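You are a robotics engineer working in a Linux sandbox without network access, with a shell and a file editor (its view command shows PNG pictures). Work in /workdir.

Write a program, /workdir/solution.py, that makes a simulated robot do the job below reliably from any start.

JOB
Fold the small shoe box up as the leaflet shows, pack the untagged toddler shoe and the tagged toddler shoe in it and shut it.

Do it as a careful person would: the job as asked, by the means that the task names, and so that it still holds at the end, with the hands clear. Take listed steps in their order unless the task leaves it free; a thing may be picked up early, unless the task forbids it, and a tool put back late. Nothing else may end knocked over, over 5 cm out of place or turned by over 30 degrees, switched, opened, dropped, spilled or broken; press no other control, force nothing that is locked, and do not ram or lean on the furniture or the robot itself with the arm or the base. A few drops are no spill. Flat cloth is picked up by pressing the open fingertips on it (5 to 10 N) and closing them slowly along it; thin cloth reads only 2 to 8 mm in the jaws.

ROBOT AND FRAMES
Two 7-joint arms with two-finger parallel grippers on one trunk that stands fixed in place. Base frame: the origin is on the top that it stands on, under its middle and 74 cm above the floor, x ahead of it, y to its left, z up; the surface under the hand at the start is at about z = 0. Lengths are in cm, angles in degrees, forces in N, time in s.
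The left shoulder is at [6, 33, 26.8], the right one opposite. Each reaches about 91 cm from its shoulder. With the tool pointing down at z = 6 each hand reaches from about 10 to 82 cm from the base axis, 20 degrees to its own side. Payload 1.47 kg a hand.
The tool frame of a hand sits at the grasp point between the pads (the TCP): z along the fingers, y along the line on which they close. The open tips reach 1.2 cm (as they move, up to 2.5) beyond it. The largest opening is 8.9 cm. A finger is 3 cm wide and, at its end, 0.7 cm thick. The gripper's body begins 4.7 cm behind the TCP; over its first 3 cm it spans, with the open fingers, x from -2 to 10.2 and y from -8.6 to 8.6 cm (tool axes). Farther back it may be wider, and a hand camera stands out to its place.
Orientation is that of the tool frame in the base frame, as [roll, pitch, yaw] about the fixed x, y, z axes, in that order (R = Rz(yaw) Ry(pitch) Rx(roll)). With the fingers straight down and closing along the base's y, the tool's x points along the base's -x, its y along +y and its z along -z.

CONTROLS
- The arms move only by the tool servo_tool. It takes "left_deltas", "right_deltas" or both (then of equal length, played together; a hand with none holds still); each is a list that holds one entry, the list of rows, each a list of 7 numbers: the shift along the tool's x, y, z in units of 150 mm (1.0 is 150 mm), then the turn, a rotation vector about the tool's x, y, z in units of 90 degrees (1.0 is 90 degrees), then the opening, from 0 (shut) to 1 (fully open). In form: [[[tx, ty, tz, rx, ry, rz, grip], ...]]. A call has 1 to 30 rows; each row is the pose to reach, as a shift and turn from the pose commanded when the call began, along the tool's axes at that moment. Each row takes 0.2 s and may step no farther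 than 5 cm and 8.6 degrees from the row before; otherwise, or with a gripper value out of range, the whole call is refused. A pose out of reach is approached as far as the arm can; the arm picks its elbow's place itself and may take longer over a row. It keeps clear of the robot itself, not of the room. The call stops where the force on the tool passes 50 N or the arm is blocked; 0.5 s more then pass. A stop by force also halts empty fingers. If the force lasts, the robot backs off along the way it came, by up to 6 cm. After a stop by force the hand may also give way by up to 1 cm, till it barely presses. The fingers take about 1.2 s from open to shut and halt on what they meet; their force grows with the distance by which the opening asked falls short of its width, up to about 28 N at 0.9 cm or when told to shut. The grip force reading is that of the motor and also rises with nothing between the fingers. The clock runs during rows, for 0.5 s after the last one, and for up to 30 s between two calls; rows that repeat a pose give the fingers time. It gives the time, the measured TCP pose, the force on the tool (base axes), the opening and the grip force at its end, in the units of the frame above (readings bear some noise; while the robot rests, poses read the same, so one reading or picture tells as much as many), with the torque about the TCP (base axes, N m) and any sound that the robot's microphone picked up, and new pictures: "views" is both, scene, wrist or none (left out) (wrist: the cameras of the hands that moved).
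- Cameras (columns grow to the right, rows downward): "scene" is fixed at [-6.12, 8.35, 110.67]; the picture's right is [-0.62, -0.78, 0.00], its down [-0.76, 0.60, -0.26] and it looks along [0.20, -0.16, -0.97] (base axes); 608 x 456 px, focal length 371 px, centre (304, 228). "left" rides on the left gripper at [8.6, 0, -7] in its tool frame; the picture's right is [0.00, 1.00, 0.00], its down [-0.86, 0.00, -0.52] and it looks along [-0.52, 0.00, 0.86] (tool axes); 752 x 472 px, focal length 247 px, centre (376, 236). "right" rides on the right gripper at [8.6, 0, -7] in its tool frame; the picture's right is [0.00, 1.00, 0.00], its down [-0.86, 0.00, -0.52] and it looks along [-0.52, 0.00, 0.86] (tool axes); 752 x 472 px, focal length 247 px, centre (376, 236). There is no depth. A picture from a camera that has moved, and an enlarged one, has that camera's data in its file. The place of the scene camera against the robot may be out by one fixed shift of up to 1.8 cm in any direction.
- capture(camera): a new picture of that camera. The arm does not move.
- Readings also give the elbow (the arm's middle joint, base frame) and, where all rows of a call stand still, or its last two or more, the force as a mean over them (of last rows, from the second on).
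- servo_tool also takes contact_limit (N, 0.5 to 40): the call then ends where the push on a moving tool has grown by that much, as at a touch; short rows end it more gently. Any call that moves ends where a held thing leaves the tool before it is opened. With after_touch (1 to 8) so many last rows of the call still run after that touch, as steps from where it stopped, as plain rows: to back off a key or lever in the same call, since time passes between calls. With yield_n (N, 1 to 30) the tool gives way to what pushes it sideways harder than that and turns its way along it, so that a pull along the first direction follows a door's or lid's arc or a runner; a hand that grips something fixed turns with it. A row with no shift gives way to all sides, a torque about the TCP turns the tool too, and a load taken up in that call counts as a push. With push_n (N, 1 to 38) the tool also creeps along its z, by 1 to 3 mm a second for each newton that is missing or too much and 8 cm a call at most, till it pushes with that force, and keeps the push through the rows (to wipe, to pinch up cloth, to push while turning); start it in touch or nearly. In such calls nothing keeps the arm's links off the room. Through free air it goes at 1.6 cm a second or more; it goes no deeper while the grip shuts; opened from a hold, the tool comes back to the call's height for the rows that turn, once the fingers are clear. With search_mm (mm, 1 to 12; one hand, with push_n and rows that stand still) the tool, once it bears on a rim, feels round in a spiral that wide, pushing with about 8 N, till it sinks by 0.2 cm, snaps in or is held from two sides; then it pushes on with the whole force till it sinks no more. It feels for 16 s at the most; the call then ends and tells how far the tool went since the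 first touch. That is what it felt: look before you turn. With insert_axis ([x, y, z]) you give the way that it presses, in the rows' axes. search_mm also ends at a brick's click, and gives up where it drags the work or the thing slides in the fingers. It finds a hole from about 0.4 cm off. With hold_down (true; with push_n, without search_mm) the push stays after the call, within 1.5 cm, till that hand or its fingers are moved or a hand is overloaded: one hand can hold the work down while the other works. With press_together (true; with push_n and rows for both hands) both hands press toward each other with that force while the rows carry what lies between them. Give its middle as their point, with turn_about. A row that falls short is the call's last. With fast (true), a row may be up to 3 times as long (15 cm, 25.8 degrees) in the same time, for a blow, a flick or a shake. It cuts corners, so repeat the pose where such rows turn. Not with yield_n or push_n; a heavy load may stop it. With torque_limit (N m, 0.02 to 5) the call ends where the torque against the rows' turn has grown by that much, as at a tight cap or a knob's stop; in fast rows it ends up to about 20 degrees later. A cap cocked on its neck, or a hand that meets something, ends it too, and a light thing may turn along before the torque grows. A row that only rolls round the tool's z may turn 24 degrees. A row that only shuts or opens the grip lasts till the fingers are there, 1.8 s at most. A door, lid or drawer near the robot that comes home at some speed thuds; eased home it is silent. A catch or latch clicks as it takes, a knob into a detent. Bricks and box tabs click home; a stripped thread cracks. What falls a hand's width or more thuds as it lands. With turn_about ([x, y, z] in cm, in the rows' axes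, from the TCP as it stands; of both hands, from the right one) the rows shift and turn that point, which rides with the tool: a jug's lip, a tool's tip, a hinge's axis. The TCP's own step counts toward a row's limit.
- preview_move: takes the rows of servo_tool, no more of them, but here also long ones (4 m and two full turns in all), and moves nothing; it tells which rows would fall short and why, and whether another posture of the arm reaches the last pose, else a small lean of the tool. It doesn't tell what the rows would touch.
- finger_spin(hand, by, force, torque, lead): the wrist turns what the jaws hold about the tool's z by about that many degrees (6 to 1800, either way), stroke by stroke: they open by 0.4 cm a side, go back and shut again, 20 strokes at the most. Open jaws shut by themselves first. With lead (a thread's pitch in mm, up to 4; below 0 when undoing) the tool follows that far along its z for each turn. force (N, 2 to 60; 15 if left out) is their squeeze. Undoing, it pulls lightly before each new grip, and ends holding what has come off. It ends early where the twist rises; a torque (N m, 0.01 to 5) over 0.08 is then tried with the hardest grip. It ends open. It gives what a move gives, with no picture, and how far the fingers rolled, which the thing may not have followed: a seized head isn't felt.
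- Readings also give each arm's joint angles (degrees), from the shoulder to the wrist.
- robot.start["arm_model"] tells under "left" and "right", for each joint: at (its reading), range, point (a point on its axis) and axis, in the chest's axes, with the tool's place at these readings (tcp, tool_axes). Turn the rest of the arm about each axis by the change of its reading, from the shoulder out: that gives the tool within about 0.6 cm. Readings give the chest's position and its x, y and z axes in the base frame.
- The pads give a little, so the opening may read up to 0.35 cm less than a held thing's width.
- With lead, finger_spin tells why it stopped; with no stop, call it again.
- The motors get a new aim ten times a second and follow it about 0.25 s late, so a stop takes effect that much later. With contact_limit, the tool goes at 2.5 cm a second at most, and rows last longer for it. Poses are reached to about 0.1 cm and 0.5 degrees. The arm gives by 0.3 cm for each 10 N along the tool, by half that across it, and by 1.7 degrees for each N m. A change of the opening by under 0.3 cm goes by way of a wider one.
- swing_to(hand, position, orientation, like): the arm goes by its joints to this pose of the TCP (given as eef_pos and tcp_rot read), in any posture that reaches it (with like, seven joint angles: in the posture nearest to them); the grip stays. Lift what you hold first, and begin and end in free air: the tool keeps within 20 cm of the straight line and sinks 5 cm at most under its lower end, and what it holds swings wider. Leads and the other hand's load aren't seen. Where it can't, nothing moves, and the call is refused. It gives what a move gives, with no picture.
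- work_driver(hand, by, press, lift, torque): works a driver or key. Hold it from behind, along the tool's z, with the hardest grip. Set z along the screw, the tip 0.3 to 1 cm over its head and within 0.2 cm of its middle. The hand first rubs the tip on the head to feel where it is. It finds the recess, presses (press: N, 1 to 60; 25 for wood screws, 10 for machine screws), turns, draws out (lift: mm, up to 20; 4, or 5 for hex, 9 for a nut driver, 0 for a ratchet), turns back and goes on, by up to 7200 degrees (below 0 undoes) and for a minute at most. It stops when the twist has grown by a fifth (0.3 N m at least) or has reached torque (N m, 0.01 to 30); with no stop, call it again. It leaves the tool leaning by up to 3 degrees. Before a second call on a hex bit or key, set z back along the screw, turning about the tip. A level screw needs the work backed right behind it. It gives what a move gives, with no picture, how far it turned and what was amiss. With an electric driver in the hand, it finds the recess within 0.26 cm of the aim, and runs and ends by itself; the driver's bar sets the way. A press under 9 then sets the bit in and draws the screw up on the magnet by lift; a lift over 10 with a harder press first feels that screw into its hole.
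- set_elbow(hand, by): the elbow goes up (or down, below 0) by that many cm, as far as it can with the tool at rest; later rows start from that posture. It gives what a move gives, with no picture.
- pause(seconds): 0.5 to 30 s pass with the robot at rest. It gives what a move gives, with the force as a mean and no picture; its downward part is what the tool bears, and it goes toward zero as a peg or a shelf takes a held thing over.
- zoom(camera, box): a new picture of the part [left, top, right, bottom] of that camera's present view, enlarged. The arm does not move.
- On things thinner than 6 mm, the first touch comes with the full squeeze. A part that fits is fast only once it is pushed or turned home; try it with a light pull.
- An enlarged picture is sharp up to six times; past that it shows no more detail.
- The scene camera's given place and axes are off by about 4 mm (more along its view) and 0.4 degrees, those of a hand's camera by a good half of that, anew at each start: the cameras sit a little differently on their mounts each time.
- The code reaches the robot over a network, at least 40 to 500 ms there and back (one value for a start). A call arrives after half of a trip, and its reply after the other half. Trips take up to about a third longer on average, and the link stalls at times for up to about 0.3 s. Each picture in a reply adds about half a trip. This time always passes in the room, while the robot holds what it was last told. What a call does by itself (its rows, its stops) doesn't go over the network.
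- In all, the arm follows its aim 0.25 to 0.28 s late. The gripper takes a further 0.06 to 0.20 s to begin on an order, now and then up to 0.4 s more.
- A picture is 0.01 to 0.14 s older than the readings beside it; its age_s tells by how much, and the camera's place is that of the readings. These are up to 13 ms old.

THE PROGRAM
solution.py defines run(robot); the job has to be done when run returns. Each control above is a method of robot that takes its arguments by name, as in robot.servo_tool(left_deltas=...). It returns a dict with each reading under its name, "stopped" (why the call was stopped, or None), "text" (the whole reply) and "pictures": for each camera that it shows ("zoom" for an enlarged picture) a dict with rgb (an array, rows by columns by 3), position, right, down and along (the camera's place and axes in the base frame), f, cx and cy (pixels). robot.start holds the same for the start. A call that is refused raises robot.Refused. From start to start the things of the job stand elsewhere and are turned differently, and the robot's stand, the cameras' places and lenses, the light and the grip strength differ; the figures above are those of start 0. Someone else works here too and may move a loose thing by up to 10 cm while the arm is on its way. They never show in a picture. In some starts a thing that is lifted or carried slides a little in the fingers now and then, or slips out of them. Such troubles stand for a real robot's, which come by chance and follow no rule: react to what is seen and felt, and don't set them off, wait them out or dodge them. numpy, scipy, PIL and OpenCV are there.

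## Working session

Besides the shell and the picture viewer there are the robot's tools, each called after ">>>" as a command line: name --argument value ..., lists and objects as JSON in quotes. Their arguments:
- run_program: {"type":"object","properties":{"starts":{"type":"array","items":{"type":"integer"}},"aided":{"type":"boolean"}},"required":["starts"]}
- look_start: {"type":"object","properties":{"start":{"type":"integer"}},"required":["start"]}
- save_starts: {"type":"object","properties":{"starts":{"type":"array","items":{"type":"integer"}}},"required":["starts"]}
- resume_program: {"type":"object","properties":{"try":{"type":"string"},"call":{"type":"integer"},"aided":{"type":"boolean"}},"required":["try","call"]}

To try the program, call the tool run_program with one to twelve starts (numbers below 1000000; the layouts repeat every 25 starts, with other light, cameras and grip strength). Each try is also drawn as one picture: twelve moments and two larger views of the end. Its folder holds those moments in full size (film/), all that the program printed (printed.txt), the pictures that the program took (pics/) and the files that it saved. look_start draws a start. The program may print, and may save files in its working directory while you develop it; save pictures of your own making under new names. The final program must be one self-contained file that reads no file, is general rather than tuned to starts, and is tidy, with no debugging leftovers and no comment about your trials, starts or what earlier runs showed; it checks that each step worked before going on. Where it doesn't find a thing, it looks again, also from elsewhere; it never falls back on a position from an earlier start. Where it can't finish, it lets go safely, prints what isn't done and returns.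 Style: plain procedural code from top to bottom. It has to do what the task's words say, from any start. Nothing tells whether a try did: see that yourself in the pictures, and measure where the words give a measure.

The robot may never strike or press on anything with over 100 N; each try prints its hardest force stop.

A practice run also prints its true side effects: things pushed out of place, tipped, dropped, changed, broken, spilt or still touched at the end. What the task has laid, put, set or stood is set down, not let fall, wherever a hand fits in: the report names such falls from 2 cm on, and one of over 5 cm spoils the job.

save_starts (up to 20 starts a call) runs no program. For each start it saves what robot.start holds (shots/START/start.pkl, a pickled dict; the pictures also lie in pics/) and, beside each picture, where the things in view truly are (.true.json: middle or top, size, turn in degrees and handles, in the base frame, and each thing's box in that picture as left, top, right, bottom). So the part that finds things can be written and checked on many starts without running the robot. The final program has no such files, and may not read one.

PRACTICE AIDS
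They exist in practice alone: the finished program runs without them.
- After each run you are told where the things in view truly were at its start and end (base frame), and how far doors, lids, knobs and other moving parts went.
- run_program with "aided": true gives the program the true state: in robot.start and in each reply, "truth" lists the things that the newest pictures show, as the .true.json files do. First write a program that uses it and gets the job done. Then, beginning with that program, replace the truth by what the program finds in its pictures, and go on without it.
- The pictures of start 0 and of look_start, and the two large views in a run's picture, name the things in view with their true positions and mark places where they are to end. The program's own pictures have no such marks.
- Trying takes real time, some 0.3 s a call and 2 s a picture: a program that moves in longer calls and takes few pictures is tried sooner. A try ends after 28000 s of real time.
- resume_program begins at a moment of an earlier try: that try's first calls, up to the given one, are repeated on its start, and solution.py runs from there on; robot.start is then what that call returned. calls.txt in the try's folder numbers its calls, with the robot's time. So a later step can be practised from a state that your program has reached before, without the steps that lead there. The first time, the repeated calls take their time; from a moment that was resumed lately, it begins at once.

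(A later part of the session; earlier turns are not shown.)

```bash
cd /workdir; cat src/3_see.py
```

```text
# ---------------------------------------------------------------- pictures

def blur(image, sigma=1):
    return cv2.GaussianBlur(image.astype(np.float32), (0, 0), sigma)


def opened(mask, size):
    return cv2.morphologyEx(mask.astype(np.uint8), cv2.MORPH_OPEN, np.ones((size, size), np.uint8)) > 0


def blobs(mask, least):
    _, index, stats, _ = cv2.connectedComponentsWithStats(mask.astype(np.uint8), connectivity=4)
    return [index == k for k in np.argsort(-stats[:, 4]) if k and stats[k, 4] >= least]


def labelled(name, picture):
    """A picture's camera and its maps of card, table, shoe and tag, told apart by hue."""
    red, green, blue = np.log(blur(picture['rgb'][:415 if name in HANDS else None], .7) + 8).transpose(2, 0, 1)
    a, b = red - green, green - blue
    wood = (a > .03) & (a < .35) & (b > .15) & (b < .7) & (red > 4)
    a0, b0 = (np.median(a[wood]), np.median(b[wood])) if wood.mean() > .02 else (.15, .3)
    warm = (b > b0 * .45) & (a > a0 - .13) & (red > 3.2) & ((a > a0 - .03) | (b < b0 + .15))
    card = warm & (a > a0 + .24)
    maps = dict(card=card, table=warm & ~card, shade=red, blue=(a + b < a0 + b0 - .65) & (blue > 3.2))
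    return dict({k: blur(m) for k, m in maps.items()}, name=name, eye=A(*picture['position']), f=picture['f'],
                axes=A(picture['right'], picture['down'], picture['along']), centre=A(picture['cx'], picture['cy']) - .5)


def snap(name):
    return labelled(name, call('capture', camera=name)['pictures'][name])


def project(view, P, mounts=None):
    """Pixels of points, and the pixels per cm there. The mounts are the hand cameras' shifts and turns."""
    d = (P - view['eye']) @ view['axes'].T
    if view['name'] in HANDS:
        mount = (S['mounts'] if mounts is None else mounts).reshape(2, 6)[HANDS.index(view['name'])]
        d = d + mount[:3] + np.cross(np.radians(mount[3:]), d)
    scale = view['f'] / np.maximum(d[..., 2:], 1)
    return d[..., :2] * scale + view['centre'], scale


def read(image, pixels):
    i = np.rint(pixels).astype(int)
    k = np.clip(i, 0, np.subtract(image.shape[::-1], 1))
    return image[k[..., 1], k[..., 0]] * (i == k).all(-1)


def outline_samples():
    """Weights that turn the panels' corners into points along their edges and into the edges' directions."""
    corners = np.eye(sum(len(p[3]) for p in PANELS.values()))
    points, along, owner, first = [], [], [], 0
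    for k, (*_, outline) in enumerate(PANELS.values()):
        for i in range(len(outline)):
            j = (i + 1) % len(outline)
            length = np.linalg.norm(outline[j] - outline[i])
            n, way = int(length / .7) + 1, corners[first + j] - corners[first + i]
            points += [corners[first + i] + way * (m + .5) / n for m in range(n)]
            along += [way / length] * n
            owner += [k + 1] * n
        first += len(outline)
    return A(*points), A(*along), np.array(owner)


EDGES, ALONG, OWNER = outline_samples()


def corners_at(place, fold):
    return placed(place[None], np.concatenate([*panels(fold).values()]))[0]


def painted(view, corners, mounts=None):
    """Which panel each pixel would show (0 for none)."""
    P = EDGES @ corners
    pixels = project(view, P, mounts)[0]
    image = np.zeros(view['card'].shape, np.uint8)
    middles = {k: P[OWNER == k].mean(0) for k in range(1, len(PANELS) + 1)}
    for k in sorted(middles, key=lambda k: (middles[k][2] > .5, -np.linalg.norm(middles[k] - view['eye']))):
        cv2.fillPoly(image, [np.int32(pixels[OWNER == k] * 16)], k, shift=4)
    return image


def matches(view, corners, mounts, span):
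    """Seek the card's edges within span cm of the model's. Gives the samples found, their normals and their
    offsets in pixels, and how many samples of the silhouette the picture contradicts."""
    P, image = EDGES @ corners, painted(view, corners, mounts)
    pixels, scale = project(view, P, mounts)
    normal = unit(project(view, P + .1 * ALONG @ corners, mounts)[0] - pixels)[:, ::-1] * (1, -1)
    normal[read(image, pixels + 2 * normal) == OWNER] *= -1
    beyond = read(image, pixels + 3 * normal)
    k = np.flatnonzero((read(image, pixels - 2 * normal) == OWNER) & (beyond != OWNER) & ((beyond == 0) | (P[:, 2] > 1)))
    step = np.maximum(span * scale[k] / 12, .5)
    line = pixels[k, None] + (step * np.arange(-15, 16))[..., None] * normal[k, None]
    card, table, shade = (cv2.remap(view[m], np.float32(line), None, cv2.INTER_LINEAR) if len(k) else line[..., 0] for m in ('card', 'table', 'shade'))
    rim = beyond[k, None] == 0
    inner = card[:, 4:-2] * np.tanh(3 * np.abs(shade[:, 4:-2] - shade[:, 2:-4]))
    score = card[:, 2:-4] * np.where(rim, table[:, 4:-2], inner) * np.where(rim, card[:, :-6] * table[:, 6:], 1)
    best = np.argmax(score * (1 - np.linspace(-.6, .6, 25) ** 2), 1)
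    found = score[np.arange(len(k)), best] > .35
    wrong = rim[:, 0] & ((table[:, 3] > .7) | (card[:, -4] > .7))
    return k[found], normal[k[found]], ((best - 12) * step[:, 0])[found], rim[found, 0], wrong.sum()


def fit(views, place, fold, spans=(2, 1.5, 1, .7, .5, .5), calibrate=False):
    """Adjust the box's place, its bent creases and perhaps the cameras' mounts to the edges in the views."""
    names = [k for k in fold if fold[k]]
    x = start = np.r_[place, [fold[k] for k in names], S['mounts']]
    n = 3 + len(names)
    prior = np.diag(np.r_[.5, .5, .05, [.04] * len(names), [1e6] * 12])
    if calibrate:
        prior[n:, n:] = S['mounts known']

    def corners_of(x):
        return corners_at(x[:3], dict(zip(names, x[3:n])))
    for span in spans:
        trials = [x, *(x + .01 * np.eye(len(x))[:None if calibrate else n])]
        corners = [corners_of(t) for t in trials[:n + 1]]
        corners += corners[:1] * (len(trials) - n - 1)
        known, pull, right, wrong = prior.copy(), prior @ (start - x), 0, 0
        for view in views:
            k, normal, offset, rim, bad = matches(view, corners[0], x[n:], span)
            moved = A(*[dot(project(view, EDGES[k] @ c, t[n:])[0], normal)[:, 0] for c, t in zip(corners, trials)])
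            J = np.pad((moved[1:] - moved[0]).T / .01, ((0, 0), (0, len(x) + 1 - len(trials))))
            scale = project(view, EDGES[k] @ corners[0], x[n:])[1][:, 0]
            weight = np.where(rim, 1, .4) / (2 + (.2 * scale) ** 2) / (1 + (offset / (1 + .3 * span * scale)) ** 2) ** 2
            known, pull = known + J.T * weight @ J, pull + J.T * weight @ offset
            right, wrong = right + rim.sum(), wrong + bad
        x = x + np.linalg.solve(known, pull)
    spread = np.linalg.inv(known)
    return dict(place=x[:3], fold=dict(zip(names, x[3:n])), mounts=x[n:], known=np.linalg.inv(spread[n:, n:]), right=right, wrong=wrong,
                doubt=np.sqrt(np.diag(spread)[:3] @ (1, 1, .04)))


def misfit(views, place, fold):
    """How badly evenly shaded panels at this place and fold would paint the views."""
    corners, cost = corners_at(place, fold), 0
    for view in views:
        index, card, table, shade = (m[::2, ::2].ravel() for m in (painted(view, corners), view['card'], view['table'], view['shade']))
        level = np.bincount(index, card * shade) / (np.bincount(index, card) + 1e-6)
        cost += np.where(index > 0, table + card * np.minimum(np.abs(shade - level[index]), .6), card).sum()
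    return cost


def seen(views, P, *names):
    """For each of the named maps, the number of views in which each of the points falls on it."""
    pixels = [project(view, P)[0] for view in views]
    return [sum(read(view[name], at) for view, at in zip(views, pixels)) for name in names]


def find_box(views, fold):
    """The best fit of the box anywhere on the table."""
    card, table = seen(views, np.dstack([GRID, GRID[..., 0] * 0]), 'card', 'table')
    found = blobs(opened((card > table + .5) & (S['room'][..., 0] > -3), 4), 100)
    if not found:
        return None
    pts = card_points(fold)
    trials = np.stack(np.meshgrid(*[np.arange(-10, 11, 2.)] * 2, np.arange(-180, 180, 10.)), -1).reshape(-1, 3)
    trials[:, :2] += GRID[found[0]].mean(0) - placed(trials * Z, pts.mean(0)[None])[:, 0, :2]
    card, table = seen(views, placed(trials, pts[::2]), 'card', 'table')
    score, fits = (card - 2 * table).sum(1), []
    for _ in range(4):
        best = trials[np.argmax(score)]
        fits.append(fit(views, best, fold, (3, 2, 1.5, 1, .7, .5)))
        score[np.abs(wrap(trials[:, 2] - best[2])) < 25] = -np.inf
    return max(fits, key=lambda f: f['right'] - f['wrong'])


HALF_SHOE = A((-5.7, .4, 1), (-4.9, 1.6, .3), (-2.5, 2.3, .3), (4, 1.9, .1), (5.5, .9, .3), (5.4, 1, 1.4), (4, 1.9, 1.4), (-2.5, 2.3, 1.4),
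              (-5.1, 1, 2.2), (1.8, 1.1, 5), (4.2, 1.4, 4.6), (5.3, .4, 4.8))
COLLAR = [9, 10, 11, 21, 22, 23]


def shoe_points(place, roll=0):
    """The hull of a shoe that stands (or lies on its side, by roll), its heel toward the place's first axis."""
    P = np.r_[HALF_SHOE, HALF_SHOE * (1, -1, 1)] @ rot(X, roll).T
    return placed(place[None], P - (0, P[:, 1].min() + P[:, 1].max(), 0) * Y / 2 - P[:, 2].min() * Z)[0]


def inside(view, P, image):
    """The sum of an image over the outline of a convex body, in square cm."""
    pixels, scale = project(view, P)
    low, high = np.clip([pixels.min(0), pixels.max(0) + 2], 0, image.shape[::-1]).astype(int)
    if (high <= low).any() or scale.max() > 60:
        return 0.
    mask = np.zeros((high - low)[::-1], np.uint8)
    cv2.fillConvexPoly(mask, cv2.convexHull(np.int32((pixels - low) * 16)), 1, shift=4)
    return (image[low[1]:high[1], low[0]:high[0]] * mask).sum() / scale.mean() ** 2


def fit_shoe(views, xy):
    """The shoe near xy, or None: blue within its outline and not round it, orange at its collar."""
    def blue(P):
        return sum(inside(v, P, v['blue']) for v in views)
    views = [v for v in views if inside(v, shoe_points(A(*xy, 0)), v['blue']) > 2]
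    gains = [.3 + .7 * v['blue'] - 1.3 * v['table'] - .6 * v['card'] for v in views]

    def loss(place, roll):
        P = shoe_points(place, roll)
        return -sum(inside(v, P, g) + 1.2 * inside(v, P[COLLAR], v['card']) for v, g in zip(views, gains)) * (.9 if roll else 1)

    def refined(place, roll):
        simplex = place + np.r_[[0 * Z], np.diag((1.2, 1.2, 10))]
        best = minimize(loss, place, (roll,), 'Nelder-Mead', options=dict(initial_simplex=simplex, xatol=.1, fatol=.1, maxfev=80))
        return best.fun, tuple(best.x), roll
    if not views:
        return None
    place = A(*refined(min((A(*xy, yaw) for yaw in range(0, 360, 20)), key=lambda p: loss(p, 0)), 0)[1])
    starts = sorted(((place + (0, 0, yaw), roll) for yaw in (0, 180) for roll in (95, -95)), key=lambda s: loss(*s))
    _, place, roll = min(refined(*s) for s in [(place, 0), (place + 180 * Z, 0), starts[0]])
    P = shoe_points(A(*place), roll)
    toe = P[[8, 20]].mean(0) * .7 + P[[9, 21]].mean(0) * .3
    within, wider = blue(P), blue(P * 1.5 - P.mean(0) / 2)
    if within > 6 * len(views) and wider < 1.15 * within:
        return dict(place=A(*place), roll=roll, tag=np.median([seen([v], toe, 'shade') for v in views]))


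def find_shoes(views, where):
    """The shoes that show among the cells where."""
    blue, table = seen(views, np.dstack([GRID, np.full(where.shape, 2.5)]), 'blue', 'table')
    score, shoes = (blur(blue - table / 4, 1.5) - blur(blue, 6)) * where, []
    while score.max() > .08 and len(shoes) < 2:
        xy = GRID[score == score.max()][0]
        shoe = fit_shoe(views, xy)
        if shoe and all(norm(shoe['place'][:2] - s['place'][:2]) > 3.5 for s in shoes):
            shoes.append(shoe)
            score[footprint(shoe) < 2] = 0
        score[disc(*xy, 5) < 0] = 0
    return shoes


def map_room(views):
    """Find the walls at the table's edges, the shoes, and what else stands on the table."""
    for view in views:
        view['floor'] = np.float32(sum(blobs(opened(view['card'] + view['table'] > .8, 7), 15000), 0 * view['card']))
    floor, blue = seen(views, np.dstack([GRID, 0 * GRID[..., 0]]), 'floor', 'blue')
    x, y = GRID.transpose(2, 0, 1)
    free = (floor > 0) & (x > 8)
    wide = opened(free, 7)
    far, S['wall'] = x[wide].max(), y[wide].max() + 1
    S['table'] = (x > 2) & (x < far) & (y < S['wall']) & (y > y[wide].min())
    shoes = find_shoes(views, S['table'])
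    solid = ~free & (x > 18) & (y < S['wall'] - 1) & (x < far - 1)
    for shoe in shoes:
        solid &= footprint(shoe) > 3
    solid = np.maximum.accumulate(sum(blobs(solid, 60), 0 * x) > 0)
    tall = np.maximum.accumulate(opened(solid & (cv2.dilate(blue, np.ones((5, 5))) < .5) & (x < far - 6), 4))
    S['fixed'] = field([(distances(solid), 16), (distances(tall), 27), (far - 1 - x, 200)])
    S['shoes'] = sorted(shoes, key=lambda shoe: shoe['tag'])
    set_room()


# ---------------------------------------------------------------- looking

def view_of(xy, height, earlier):
    """A picture from above a spot, taken from where the earlier ones were not."""
    aside = np.r_[np.zeros((24, 2)), RANDOM.normal(0, 9, (200, 2))]
    P = np.c_[xy + aside, height + RANDOM.uniform(0, 1, len(aside)) * norm(aside)[:, 0]]
    R = rot(Z, np.arange(len(P)) * 15.) @ frame(-Z, X)
    best = -np.inf, None, None, None
    for h in HANDS:
        m, roll, balls = reach(h, P, R, 1, 0)
        score = 3 * np.minimum(m, 2.5) - norm(aside)[:, 0] / 4 - norm(balls - body(h, joints(h))).mean((1, 2)) / 20 - 9 * (np.abs(roll) > 2.8)
        for view in earlier:
            score -= np.maximum(4 - norm(P + R @ (8.6, 0, -7) - view['eye'])[:, 0] / 4, 0)
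        k = np.argmax(score)
        if score[k] > best[0]:
            best = score[k], h, (P[k], R[k], 1), balls[k]
    _, h, goal, balls = best
    sight = balls.copy()
    sight[:WRIST, 2] -= height - 10
    park(other(h), A(balls, sight))
    transfer(h, goal)
    return snap(h)


def trusted(f):
    return f and f['wrong'] < .3 * f['right'] and f['doubt'] < .35


def look(expected=None, views=None):
    """Find the box's place and creases. The creases that are expected to have moved are sought at all angles."""
    views = views or [snap(h) for h in HANDS]
    before = {**dict.fromkeys(expected or (), 0), **S['fold']}
    after = {**before, **(expected or {})}
    for attempt in range(5):
        found = []
        for fold in (after, before)[:1 + bool(expected)]:
            f = fit(views, S['place'], fold)
            f = f if trusted(f) or not attempt else find_box(views, fold) or f
            found.append((misfit(views, f['place'], {**fold, **f['fold']}), f['place'], {**fold, **f['fold']}))
        _, place, fold = min(found, key=lambda f: f[0])
        for name in expected or ():
            fold[name] = min([fold[name], *np.arange(-30 * (name == 'lid'), 136, 7.5)],
                             key=lambda a: misfit(views, place, {**fold, name: a}) + 3 * abs(a - fold[name]))
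        unsure = expected and attempt < 2 and abs(misfit(views, place, before) - misfit(views, place, after)) < 150
        f = fit(views, place, fold, calibrate=not fold.get('back'))
        if trusted(f) and not unsure:
            S.update(place=f['place'], fold={**fold, **f['fold']})
            if not fold.get('back'):
                S.update({'mounts': f['mounts'], 'mounts known': f['known']})
            return
        middle = placed(S['place'][None], card_points(after).mean(0)[None])[0, 0, :2]
        views = views[-1:] + [view_of(middle if attempt < 3 else A(28, 8), 32 + 3 * attempt, views)]
    raise Stuck('the box cannot be made out')


def look_at_shoe(shoe, views):
    """Find a shoe in these views, or else from above where it was, or else anywhere on the table."""
    others = [s for s in S['shoes'] if s is not shoe]
    for xy, height, radius in [(None, 0, 14), (shoe['place'][:2], 24, 25), (shoe['place'][:2], 38, 200)] + [(A(25, y), 40, 200) for y in (10, -30, 40)]:
        views = views if xy is None else [view_of(xy, height, views)]
        for found in find_shoes(views, S['table'] & (disc(*shoe['place'][:2], radius) < 0)) if views else ():
            if all(norm(found['place'][:2] - s['place'][:2]) > 3 for s in others):
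                shoe.update(place=found['place'], roll=found['roll'])
                return set_room()
    raise Stuck('a shoe cannot be found')


def survey():
    """Look over the table from high up, until the blank and both shoes are found."""
    S['wall'] = max(49, S['left'][0][1] + 8)
    S['fixed'] = field([(32 - GRID[..., 0], 27), (58 - GRID[..., 0], 200)])
    set_room()
    for h in HANDS:
        lift(h, max(38 - S[h][0][2], 0))
    views = []
    for k, (h, x, y, way) in enumerate((('left', 32, 30, X), ('right', 26, -10, -X), ('right', 33, -14, X), ('right', 30, -40, X), ('left', 33, 12, X),
                                        ('right', 30, 5, -X), ('left', 30, 40, -Y), ('right', 24, -35, Y), ('left', 40, 5, Y))):
        goal = A(x, y, 40), frame(-Z, way), 1
        m, _, balls = reach(h, *goal, 0)
        if m > 0:
            park(other(h), balls[None])
            transfer(h, goal)
            views.append(snap(h))
        if k > 3:
            map_room(views)
            box = find_box(views, {})
            if trusted(box) and len(S['shoes']) == 2:
                S['place'] = box['place']
                return look(views=views)
    raise Stuck('the blank or a shoe cannot be found')
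```

```bash
cd /workdir; cat src/4_steps.py
```

```text
# ---------------------------------------------------------------- hand poses in the box frame

def lowest(R):
    """The lowest corner of the shut fingertips."""
    return A(-1.5 * np.sign(round(R[2, 0], 3)), -.7 * np.sign(round(R[2, 1], 3)), TIP)


def press_options(away, *spots):
    """Shut fingertips holding the card down at spots (u, v, lean of the hand away from the work)."""
    d, out = A(*away, 0), []
    for u, v, lean in spots:
        for x in (d, np.cross(Z, d), -np.cross(Z, d)):
            R = frame(-Z * cos(lean) - d * sin(lean), x)
            q = pose((u, v, 0), R, 0, lowest(R))
            out.append((q, [raised(q), q]))
    return out


def edge_options(crease, way, length):
    """The narrow side of the upright fingers against a flap's edge, r from its crease and z high."""
    out = []
    for roll in (1, -1):
        def at(r, z, R=frame(-Z, roll * A(*way, 0)), on=A(-1.5 * roll, 0, TIP)):
            return pose(A(*crease, z) + A(*way, 0) * r, R, 0, on)
        out.append((at, [at(length + .8, 10), at(length + .8, 0), at(-4.3, .8), at(0, 10)]))
    return out


def ear_pose(s, a, R, z=1.6):
    r = np.interp(a, (40, 90, 110, 150), (4.3, 3, 3, 3.8))
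    n = A(s * sin(a), -cos(a), 0)
    return pose(A(7.8 * s, -5.65, z) + r * A(s * cos(a), sin(a), 0) + n * (.1 + abs(n[0]) + 1.5 * abs(n[1])), R)


def ear_options(s):
    out = []
    for R in [frame((-s * sin(12), 0, -cos(12)), x) for x in (Y, -Y)]:
        start = pose((11.8 * s, -12.2, 1.6), R)
        out.append((R, [raised(start), start, ear_pose(s, 90, R), ear_pose(s, 180, R)]))
    return out


def front_holds(s, short=0):
    """Jaws on the half of the front wall away from side s, keeping it so far short of upright."""
    R = rot(X, short) @ frame((s * sin(20), 0, -cos(20)), -s * X)
    q = pose((-3.2 * s, -7.3, 3.1), R, .85)
    return [(pose((-3.2 * s, -5.65 - 2.2 * sin(short), 2.2), R), [raised(q, 6), q])]


def flap_pose(s, R, a, g=0):
    return pose((s * (8 + 6.7 * cos(a)), -1.5, 3 + 6.7 * sin(a) + a / 400), R, g)


def flap_options(s):
    return [(flap_pose(s, R, 0), [raised(q, 6), q, flap_pose(s, R, 78), raised(flap_pose(s, R, 45), 8)])
            for R in [frame(-Z, -Y), frame(-Z, Y)][:1 + (s > 0)] for q in [raised(flap_pose(s, R, 0, .7), .8)]]


def prop_pose(s, a, R, clear=0):
    """The fingertips on the upper edge of a back ear, with the back wall raised by a."""
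    return pose(A(7.75 * s, 5.7, .09) + rot(X, a) @ A(1.5 * clear * s, 5.7 + clear, 2), R, 0, A(1.5, 0, TIP))


def prop_options(s):
    return [(R, [raised(prop_pose(s, 0, R, 1.5), 7), *[prop_pose(s, a, R) for a in (0, 45, 90)]])
            for out, front in ((8, 0), (0, 15)) for R in [frame((-s * sin(out), sin(front), -1), -Y)]]


def jaw_pose(s, u, z, gap, lean=0):
    """Jaws across a side wall and leaning to the front, the low corner of the inner fingertip at u, z."""
    R = frame((-s * sin(lean), sin(26), -cos(26)), -Y)
    return pose((s * u, .5, z), R, gap / OPEN, A(1.5, s * (gap / 2 + .35), tip(gap / OPEN)))


ROLL = ((18.5, 14, 8.8, 10), (18.5, 6, 8.8, 10), (15, 5.2, 8.8, 10), (13, 6.5, 8.8, 10), (10.6, 7.7, 8.8, 13), (8.5, 8, 8.8, 18), (7.2, 7.6, 8.8, 22),
        (6.6, 7.3, 3.8, 22), (4.5, 6.7, 3.8, 22), (4.5, 5, 3.6, 12), (4.8, 3, 3.2, 4), (5.1, 1.6, 3, 0))


def roll_options(s):
    return [(s, [jaw_pose(s, *ROLL[k]) for k in (0, 1, 6, 11)])]


def first_roll_options(s):
    q, keys = front_handle(4 * s, s)
    return [(q, keys + roll_options(s)[0][1])]


def front_handle(u, s):
    """Jaws over the front wall; they close from beside it, since it may lean out."""
    R = frame(-Z, s * X)
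    q = pose((u, -7.3, 3.3), R, 1)
    return pose((u, -5.7, 3.3), R), [raised(q, 6), q]


def wing_handles(s):
    return [(pose((7.25 * s, 18.3 - lean / 25, 1.3), R), [raised(q, 7), q]) for lean in (20, -20) for x in (Y, -Y)
            for R in [frame((0, -sin(lean), -cos(lean)), x)] for q in [pose((7.1 * s, 18.3 - lean / 25, 1.3), R, .35)]]


def side_handles(s, leans=(15, 25)):
    """Jaws over a finished side wall."""
    return [(pose((7.75 * s, -2, 3), R), [raised(q, 6), q]) for lean in leans
            for R in [frame((0, sin(lean), -cos(lean)), -Y)] for q in [pose((7.75 * s, -2, 3), R, .45)]]


def shoe_grips(shoe, leans=(0,)):
    """Jaws across the heel half of a shoe, in a frame whose first axis runs from its toe to its heel."""
    return [(q, [(*raised(q, 12)[:2], g), (*q[:2], g)]) for lean in leans for x in (X, -X) for g in [.62 if in_box(shoe) else .8]
            for q in [pose((2.5, 0, 1.8 if shoe['roll'] else 3.1), frame((-sin(lean), 0, -cos(lean)), x), .38)]]


def packing_pose(q, heel, v, z, roll):
    """The hand that holds a shoe by the grip q over the floor of the box, rolled away from the lid."""
    B = rot(X, roll) @ rot(Z, 90 - 90 * heel)
    return A(0, v, .2 + z + 2 * sin(roll)) + B @ q[0], B @ q[1], 0


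def packing_options(q, rear):
    path = (((-8, 16, 8), (-3, 9, 10), (-.5, 2.5, 12), (2.9, .8, 15), (3, 0, 15)) if rear else
            ((-8, 16, 8), (-3, 9, 10), (-2, 5.5, 5), (-2, .8, 2), (-2, 0, 2)))
    return [((heel, path[-1][0], keys), [(*k[:2], .5) for k in keys[::2]])
            for heel in (1, -1) for keys in [[packing_pose(q, heel, *k) for k in path]]]


def lid_point(a, along, down=0):
    """A point fixed to the lid, which stands at a from the table behind the box."""
    return A(0, 6.2, 6.5) + rot(X, a) @ A(0, along, down)


def comb_pose(point, lean, x, edge):
    """Half open jaws leaning back by lean, with the rear (edge 1) or the front edge of their tips at a point."""
    return pose(point, frame((0, -sin(lean), -cos(lean)), x * Y), .5, A(1.5 * edge * x, 0, tip(.5)))


def lid_pose(x, a, lean=15, r=5.5, clear=0):
    return comb_pose(lid_point(a, r, -.1 - clear), lean, x, -1)


def lid_options():
    return [(x, [raised(q, 9), q, lid_pose(x, 110), lid_pose(x, 156)]) for x in (1, -1) for q in [comb_pose(A(0, 13.5, 11), 15, x, -1)]]


def guide_pose(x, v, z):
    return comb_pose(A(0, v, z), -25, x, 1)


def guide_options():
    return [(x, [guide_pose(x, *k) for k in ((-9, 14), (-9.5, 5.3), (-6.3, 14), (-4.4, 8.2))]) for x in (1, -1)]


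def wing_pose(s, R, u):
    return pose(lid_point(S['fold']['back'] + S['fold']['lid'], 6.6, 4) + s * u * X, R, 0, A(1.5 * np.sign(R[2, 0]), 0, TIP))


def wing_options(s):
    return [(R, [raised(wing_pose(s, R, 12), 5), wing_pose(s, R, 11), wing_pose(s, R, 5.5)])
            for x in (X, -X) for R in [frame((-s * sin(35), 0, -cos(35)), x)]]


FLAT_HANDLES = [(q, [raised(q), q]) for spot in ((0, 17), (0, 9), (11, 0), (-11, 0), (0, -8.5), (0, 25)) for x in (X, Y, -X, -Y)
                for q in [pose((*spot, .17), frame(-Z, x))]]
FRONT_HANDLES = [front_handle(u, s) for u in (-4, 0, 4) for s in (1, -1)]
RIM_HANDLES = [(pose((u, -5.7, 5), R), [raised(q, 8), q]) for u in (-3.5, 3.5) for x in (X, -X)
               for R in [frame((0, sin(10), -cos(10)), x)] for q in [pose((u, -6.1, 5), R, .26)]]


# ---------------------------------------------------------------- basic moves

def approach(way):
    """Bring a hand over its work, and see from there whether the box is still in its place."""
    h, what, keys, swivel = way
    for _ in range(2):
        transfer(h, world(keys[0]), swivel)
        go(h, world(keys[0]), hold=1, sync=True)
        place, views = S['place'], [snap(h)]
        f = fit(views, place, S['fold'])
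        if trusted(f) and norm((f['place'] - place) * (1, 1, .2)) < 1.5:
            S['place'] = f['place']
        elif f['wrong'] > max(25, .6 * f['right']) and S[other(h)][0][2] > 9:
            look(views=views + [snap(other(h))])
            if norm((S['place'] - place) * (1, 1, .2)) > 1.5:
                raise Again('the box has been moved')
            if norm(S[h][0] - world(keys[0])[0]) > 3:
                park(other(h), way_balls(way))
                continue
        break
    return h, what


def let_go():
    """Open the jaws a little where they hold card, and draw the hands back from the table."""
    S['load'] = None
    for h in HANDS:
        S[h] = *measured(h), S[h][2]
        if S[h][0][2] < 15:
            if width(h) > .12 and S[h][2] < .05:
                go(h, (None, None, (width(h) + 2) / OPEN), hold=2, feel=True)
            go(h, (S[h][0] - 9 * S[h][1][:, 2],), v=1.5, hold=1, sync=True, feel=True)


def bear_down(h, push=None):
    push = push or (12 if width(h) > .1 else 20)
    for _ in range(4):
        missing = push - force(h)[2]
        if missing > 3:
            go(h, (S[h][0] - missing / 30 * Z,), v=.25, hold=2)


def pinch(way):
    h, q = approach(way)
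    go(h, world(way[2][1]), v=2, hold=1)
    go(h, world((q[0] + (way[2][1][0] - q[0]) / 4, q[1], .2)), v=.2, hold=1)
    go(h, world(q), hold=3)
    if not .08 < width(h) < 1.3:
        raise Again('the jaws missed the card')
    return h, q


def press(way):
    if way[2][0][2]:
        h, q = pinch(way)
    else:
        h, q = approach(way)
        go(h, world(raised(q, .8)), hold=1, sync=True)
        go(h, world(q), v=.25, hold=2)
    bear_down(h)


def unpress(h):
    if width(h) > .12:
        S[h] = *measured(h), 0
        grip(h, .3)
    lift(h, 3)
    lift(h, 7)


def catch_edge(way, outward, length):
    """Set the finger against a flat flap's edge. Gives the radius at which it bears firmly enough to lift it."""
    h, local = approach(way)

    def at(r, z):
        return world(local(r, z))
    go(h, at(length + .8, .6), hold=1, sync=True)
    go(h, at(length + .6, .2), v=.2, hold=1, sync=True)
    for r in length - .5 - .35 * np.arange(4):
        for low in (-.06, 0, .04):
            if go(h, at(r + .9, low + .04), at(r + .5, low), at(r, low), at(r, .45), v=.15, hold=3, feel=True):
                break
            go(h, at(r + 1.1, .2), v=.3, hold=1, sync=True)
            bear_down(other(h))
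        push = force(h) @ rot(Z, S['place'][2]) @ A(*outward, 0)
        if push > 2.5:
            break
        go(h, at(r + .9, .4), at(r + .6, 0), v=.4)
    return h, at, r + (push - 5.5) / 15


def fold_over(how, outward, length, top, r=4.3):
    """Fold a flat flap right over, so that it springs back to about upright."""
    press(how['aid'])
    h, at, edge = catch_edge(how['work'], outward, length)

    def arc(r, a):
        return at(r * cos(a), r * sin(a))
    bear_down(other(h))
    go(h, *[arc(edge + a / 250, a) for a in range(10, 46, 5)], v=.25, hold=2)
    go(h, at(length + .8, .75 * length), at(length + .8, .3), at(length + .4, .15), v=1.5, hold=1)
    go(h, at(length - .4, .15), at(.92 * length - .45, .17 * length), at(.86 * length - .3, .3 * length), v=.25, hold=1)
    go(h, *[arc(r, a) for a in np.linspace(42, top, 13)], v=.8, hold=16)
    go(h, arc(r, top - 20), arc(r + .3, 110), arc(r + 1.5, top - 90), at(2 + (top < 150) * 3, 9), v=1.5, hold=1, sync=True)
    unpress(other(h))


def sweep_ear(how, s, top=172):
    pinch(how['aid'])
    h, R = approach(how['work'])
    go(h, world(how['work'][2][1]), v=2, hold=1, sync=True)
    go(h, *[world(ear_pose(s, a, R)) for a in range(-20, 91, 10)], v=.8, hold=1)
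    go(h, *[world(ear_pose(s, a, R)) for a in np.linspace(100, top, 8)], v=.8, hold=6)
    go(h, *[world(ear_pose(s, a, R)) for a in (150, 130, 110, 90, 70)], world(raised(ear_pose(s, 70, R))), v=1.5, hold=1, sync=True)
    unpress(other(h))


def raise_flap(how, s):
    """Take a side flap by its upright inner wall and swing the outer wall up; it springs back to half open."""
    pinch(how['aid'])
    h, q = pinch(how['work'])
    go(h, *[world(flap_pose(s, q[1], a)) for a in range(0, 79, 6)], v=.5, hold=8)
    go(h, *[world(flap_pose(s, q[1], a)) for a in (65, 55, 45)], v=.8, hold=1)
    grip(h, .6)
    lift(h, 8)
    unpress(other(h))


def raise_back(how, s):
    """Stand the back wall up by its ear on side s, and hold the box down there."""
    b, q = pinch(how['work'])
    h, R = approach(how['aid'])
    angles = np.linspace(max(S['fold'].get('back', 0) - 5, 0), 90, 10)
    start = prop_pose(s, angles[0], R)
    go(h, world(raised(prop_pose(s, angles[0], R, 1.5), 7)), world(prop_pose(s, angles[0], R, 1.5)), v=1.5, hold=1)
    go(h, world((start[0] + 1.2 * rot(X, angles[0]) @ Y, R, 0)), world(start), v=.4, hold=1)
    for part in np.split(angles[1:], 3):
        go(h, *[world(prop_pose(s, a, R)) for a in part], v=.4, hold=1)
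    go(h, world((prop_pose(s, 90, R)[0] - 1.1 * Y, R, 0)), v=.3, hold=2)
    bear_down(h, 14)
    grip(b, .35)
    lift(b, 7)
    S['fold'].update(back=90, lid=-23)


def roll_wall(how, s):
    """Roll the inner wall over the ears, close the jaws on it and press the tabs home with the palm."""
    if s > 0:
        raise_back(how, -s)
    else:
        press(how['aid'])
    h, clicks = how['work'][0], S['clicks']
    approach((h, s, roll_options(s)[0][1], how['work'][3]))

    def at(*k):
        return world(jaw_pose(s, *k))
    go(h, at(*ROLL[1]), v=2, hold=1)
    go(h, *[at(*k) for k in ROLL[2:7]], v=.6, hold=1)
    go(h, *[at(*k) for k in ROLL[7:9]], v=.4, hold=2)
    go(h, *[at(*k) for k in ROLL[9:]], v=.5, hold=1)
    go(h, at(7.25, 1.3, .5), v=.2, hold=4)
    for z in np.arange(.5, -1, -.3):
        go(h, at(7.25, z, .5), v=.15, hold=2)
        if force(h)[2] > (20 if S['clicks'] > clicks + 1 else 30):
            break
    go(h, at(7.25, 1.1, .5), at(6.4, 1.5, 2.2), v=.3, hold=2)
    go(h, (S[h][0] - 8 * S[h][1][:, 2],), v=2, hold=1)
    unpress(other(h))


def push_wing(how, s):
    h, R = approach(how['work'])
    go(h, world(wing_pose(s, R, 11)), v=2, hold=1)
    go(h, world(wing_pose(s, R, 5.3)), v=.6, hold=3)
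    go(h, world(wing_pose(s, R, 11)), world(how['work'][2][0]), v=1.5, hold=1)


def shut_lid(how):
    """One hand drives the lid. The other first keeps the box from sliding, then guides the tuck flap in."""
    g, y = approach(how['aid'])
    go(g, world(guide_pose(y, -8, 5.3)), v=2)
    go(g, world(guide_pose(y, -6.1, 5.3)), v=.4, hold=1)
    h, x = approach(how['work'])
    go(h, world(how['work'][2][1]), v=2, hold=1)
    go(h, *[world(lid_pose(x, a)) for a in range(70, 101, 10)], v=.6, hold=5)
    go(h, *[world(lid_pose(x, a)) for a in range(110, 131, 10)], v=.4, hold=5)
    go(g, *[world(guide_pose(y, *k)) for k in ((-10, 5.3), (-12, 11), (-11, 15.5))], v=1.5)
    go(h, world(lid_pose(x, 143)), v=.3, hold=5)
    go(g, world(guide_pose(y, -6.8, 14.5)), v=1.5)
    go(g, *[world(guide_pose(y, *k)) for k in ((-6.4, 11.3), (-5.3, 9.9), (-4.2, 9.2))], v=.4, hold=5)
    go(h, world(lid_pose(x, 148)), v=.2, hold=2)
    go(g, world(guide_pose(y, -4.4, 8.4)), v=.3, hold=2)
    go(h, world(lid_pose(x, 157)), v=.2, hold=2)
    go(g, world(guide_pose(y, -7, 8.6)), v=.5)
    go(g, world(guide_pose(y, -14, 14)), v=2, hold=1)
    for a in (165, 172, 177, 180, 183, 186):
        go(h, world(lid_pose(x, a, 0, 7)), v=.3, w=4, hold=3)
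        if force(h)[2] > 7:
            break
    go(h, (S[h][0] + 3 * Z,), v=.4)
    lift(h, 7)
```

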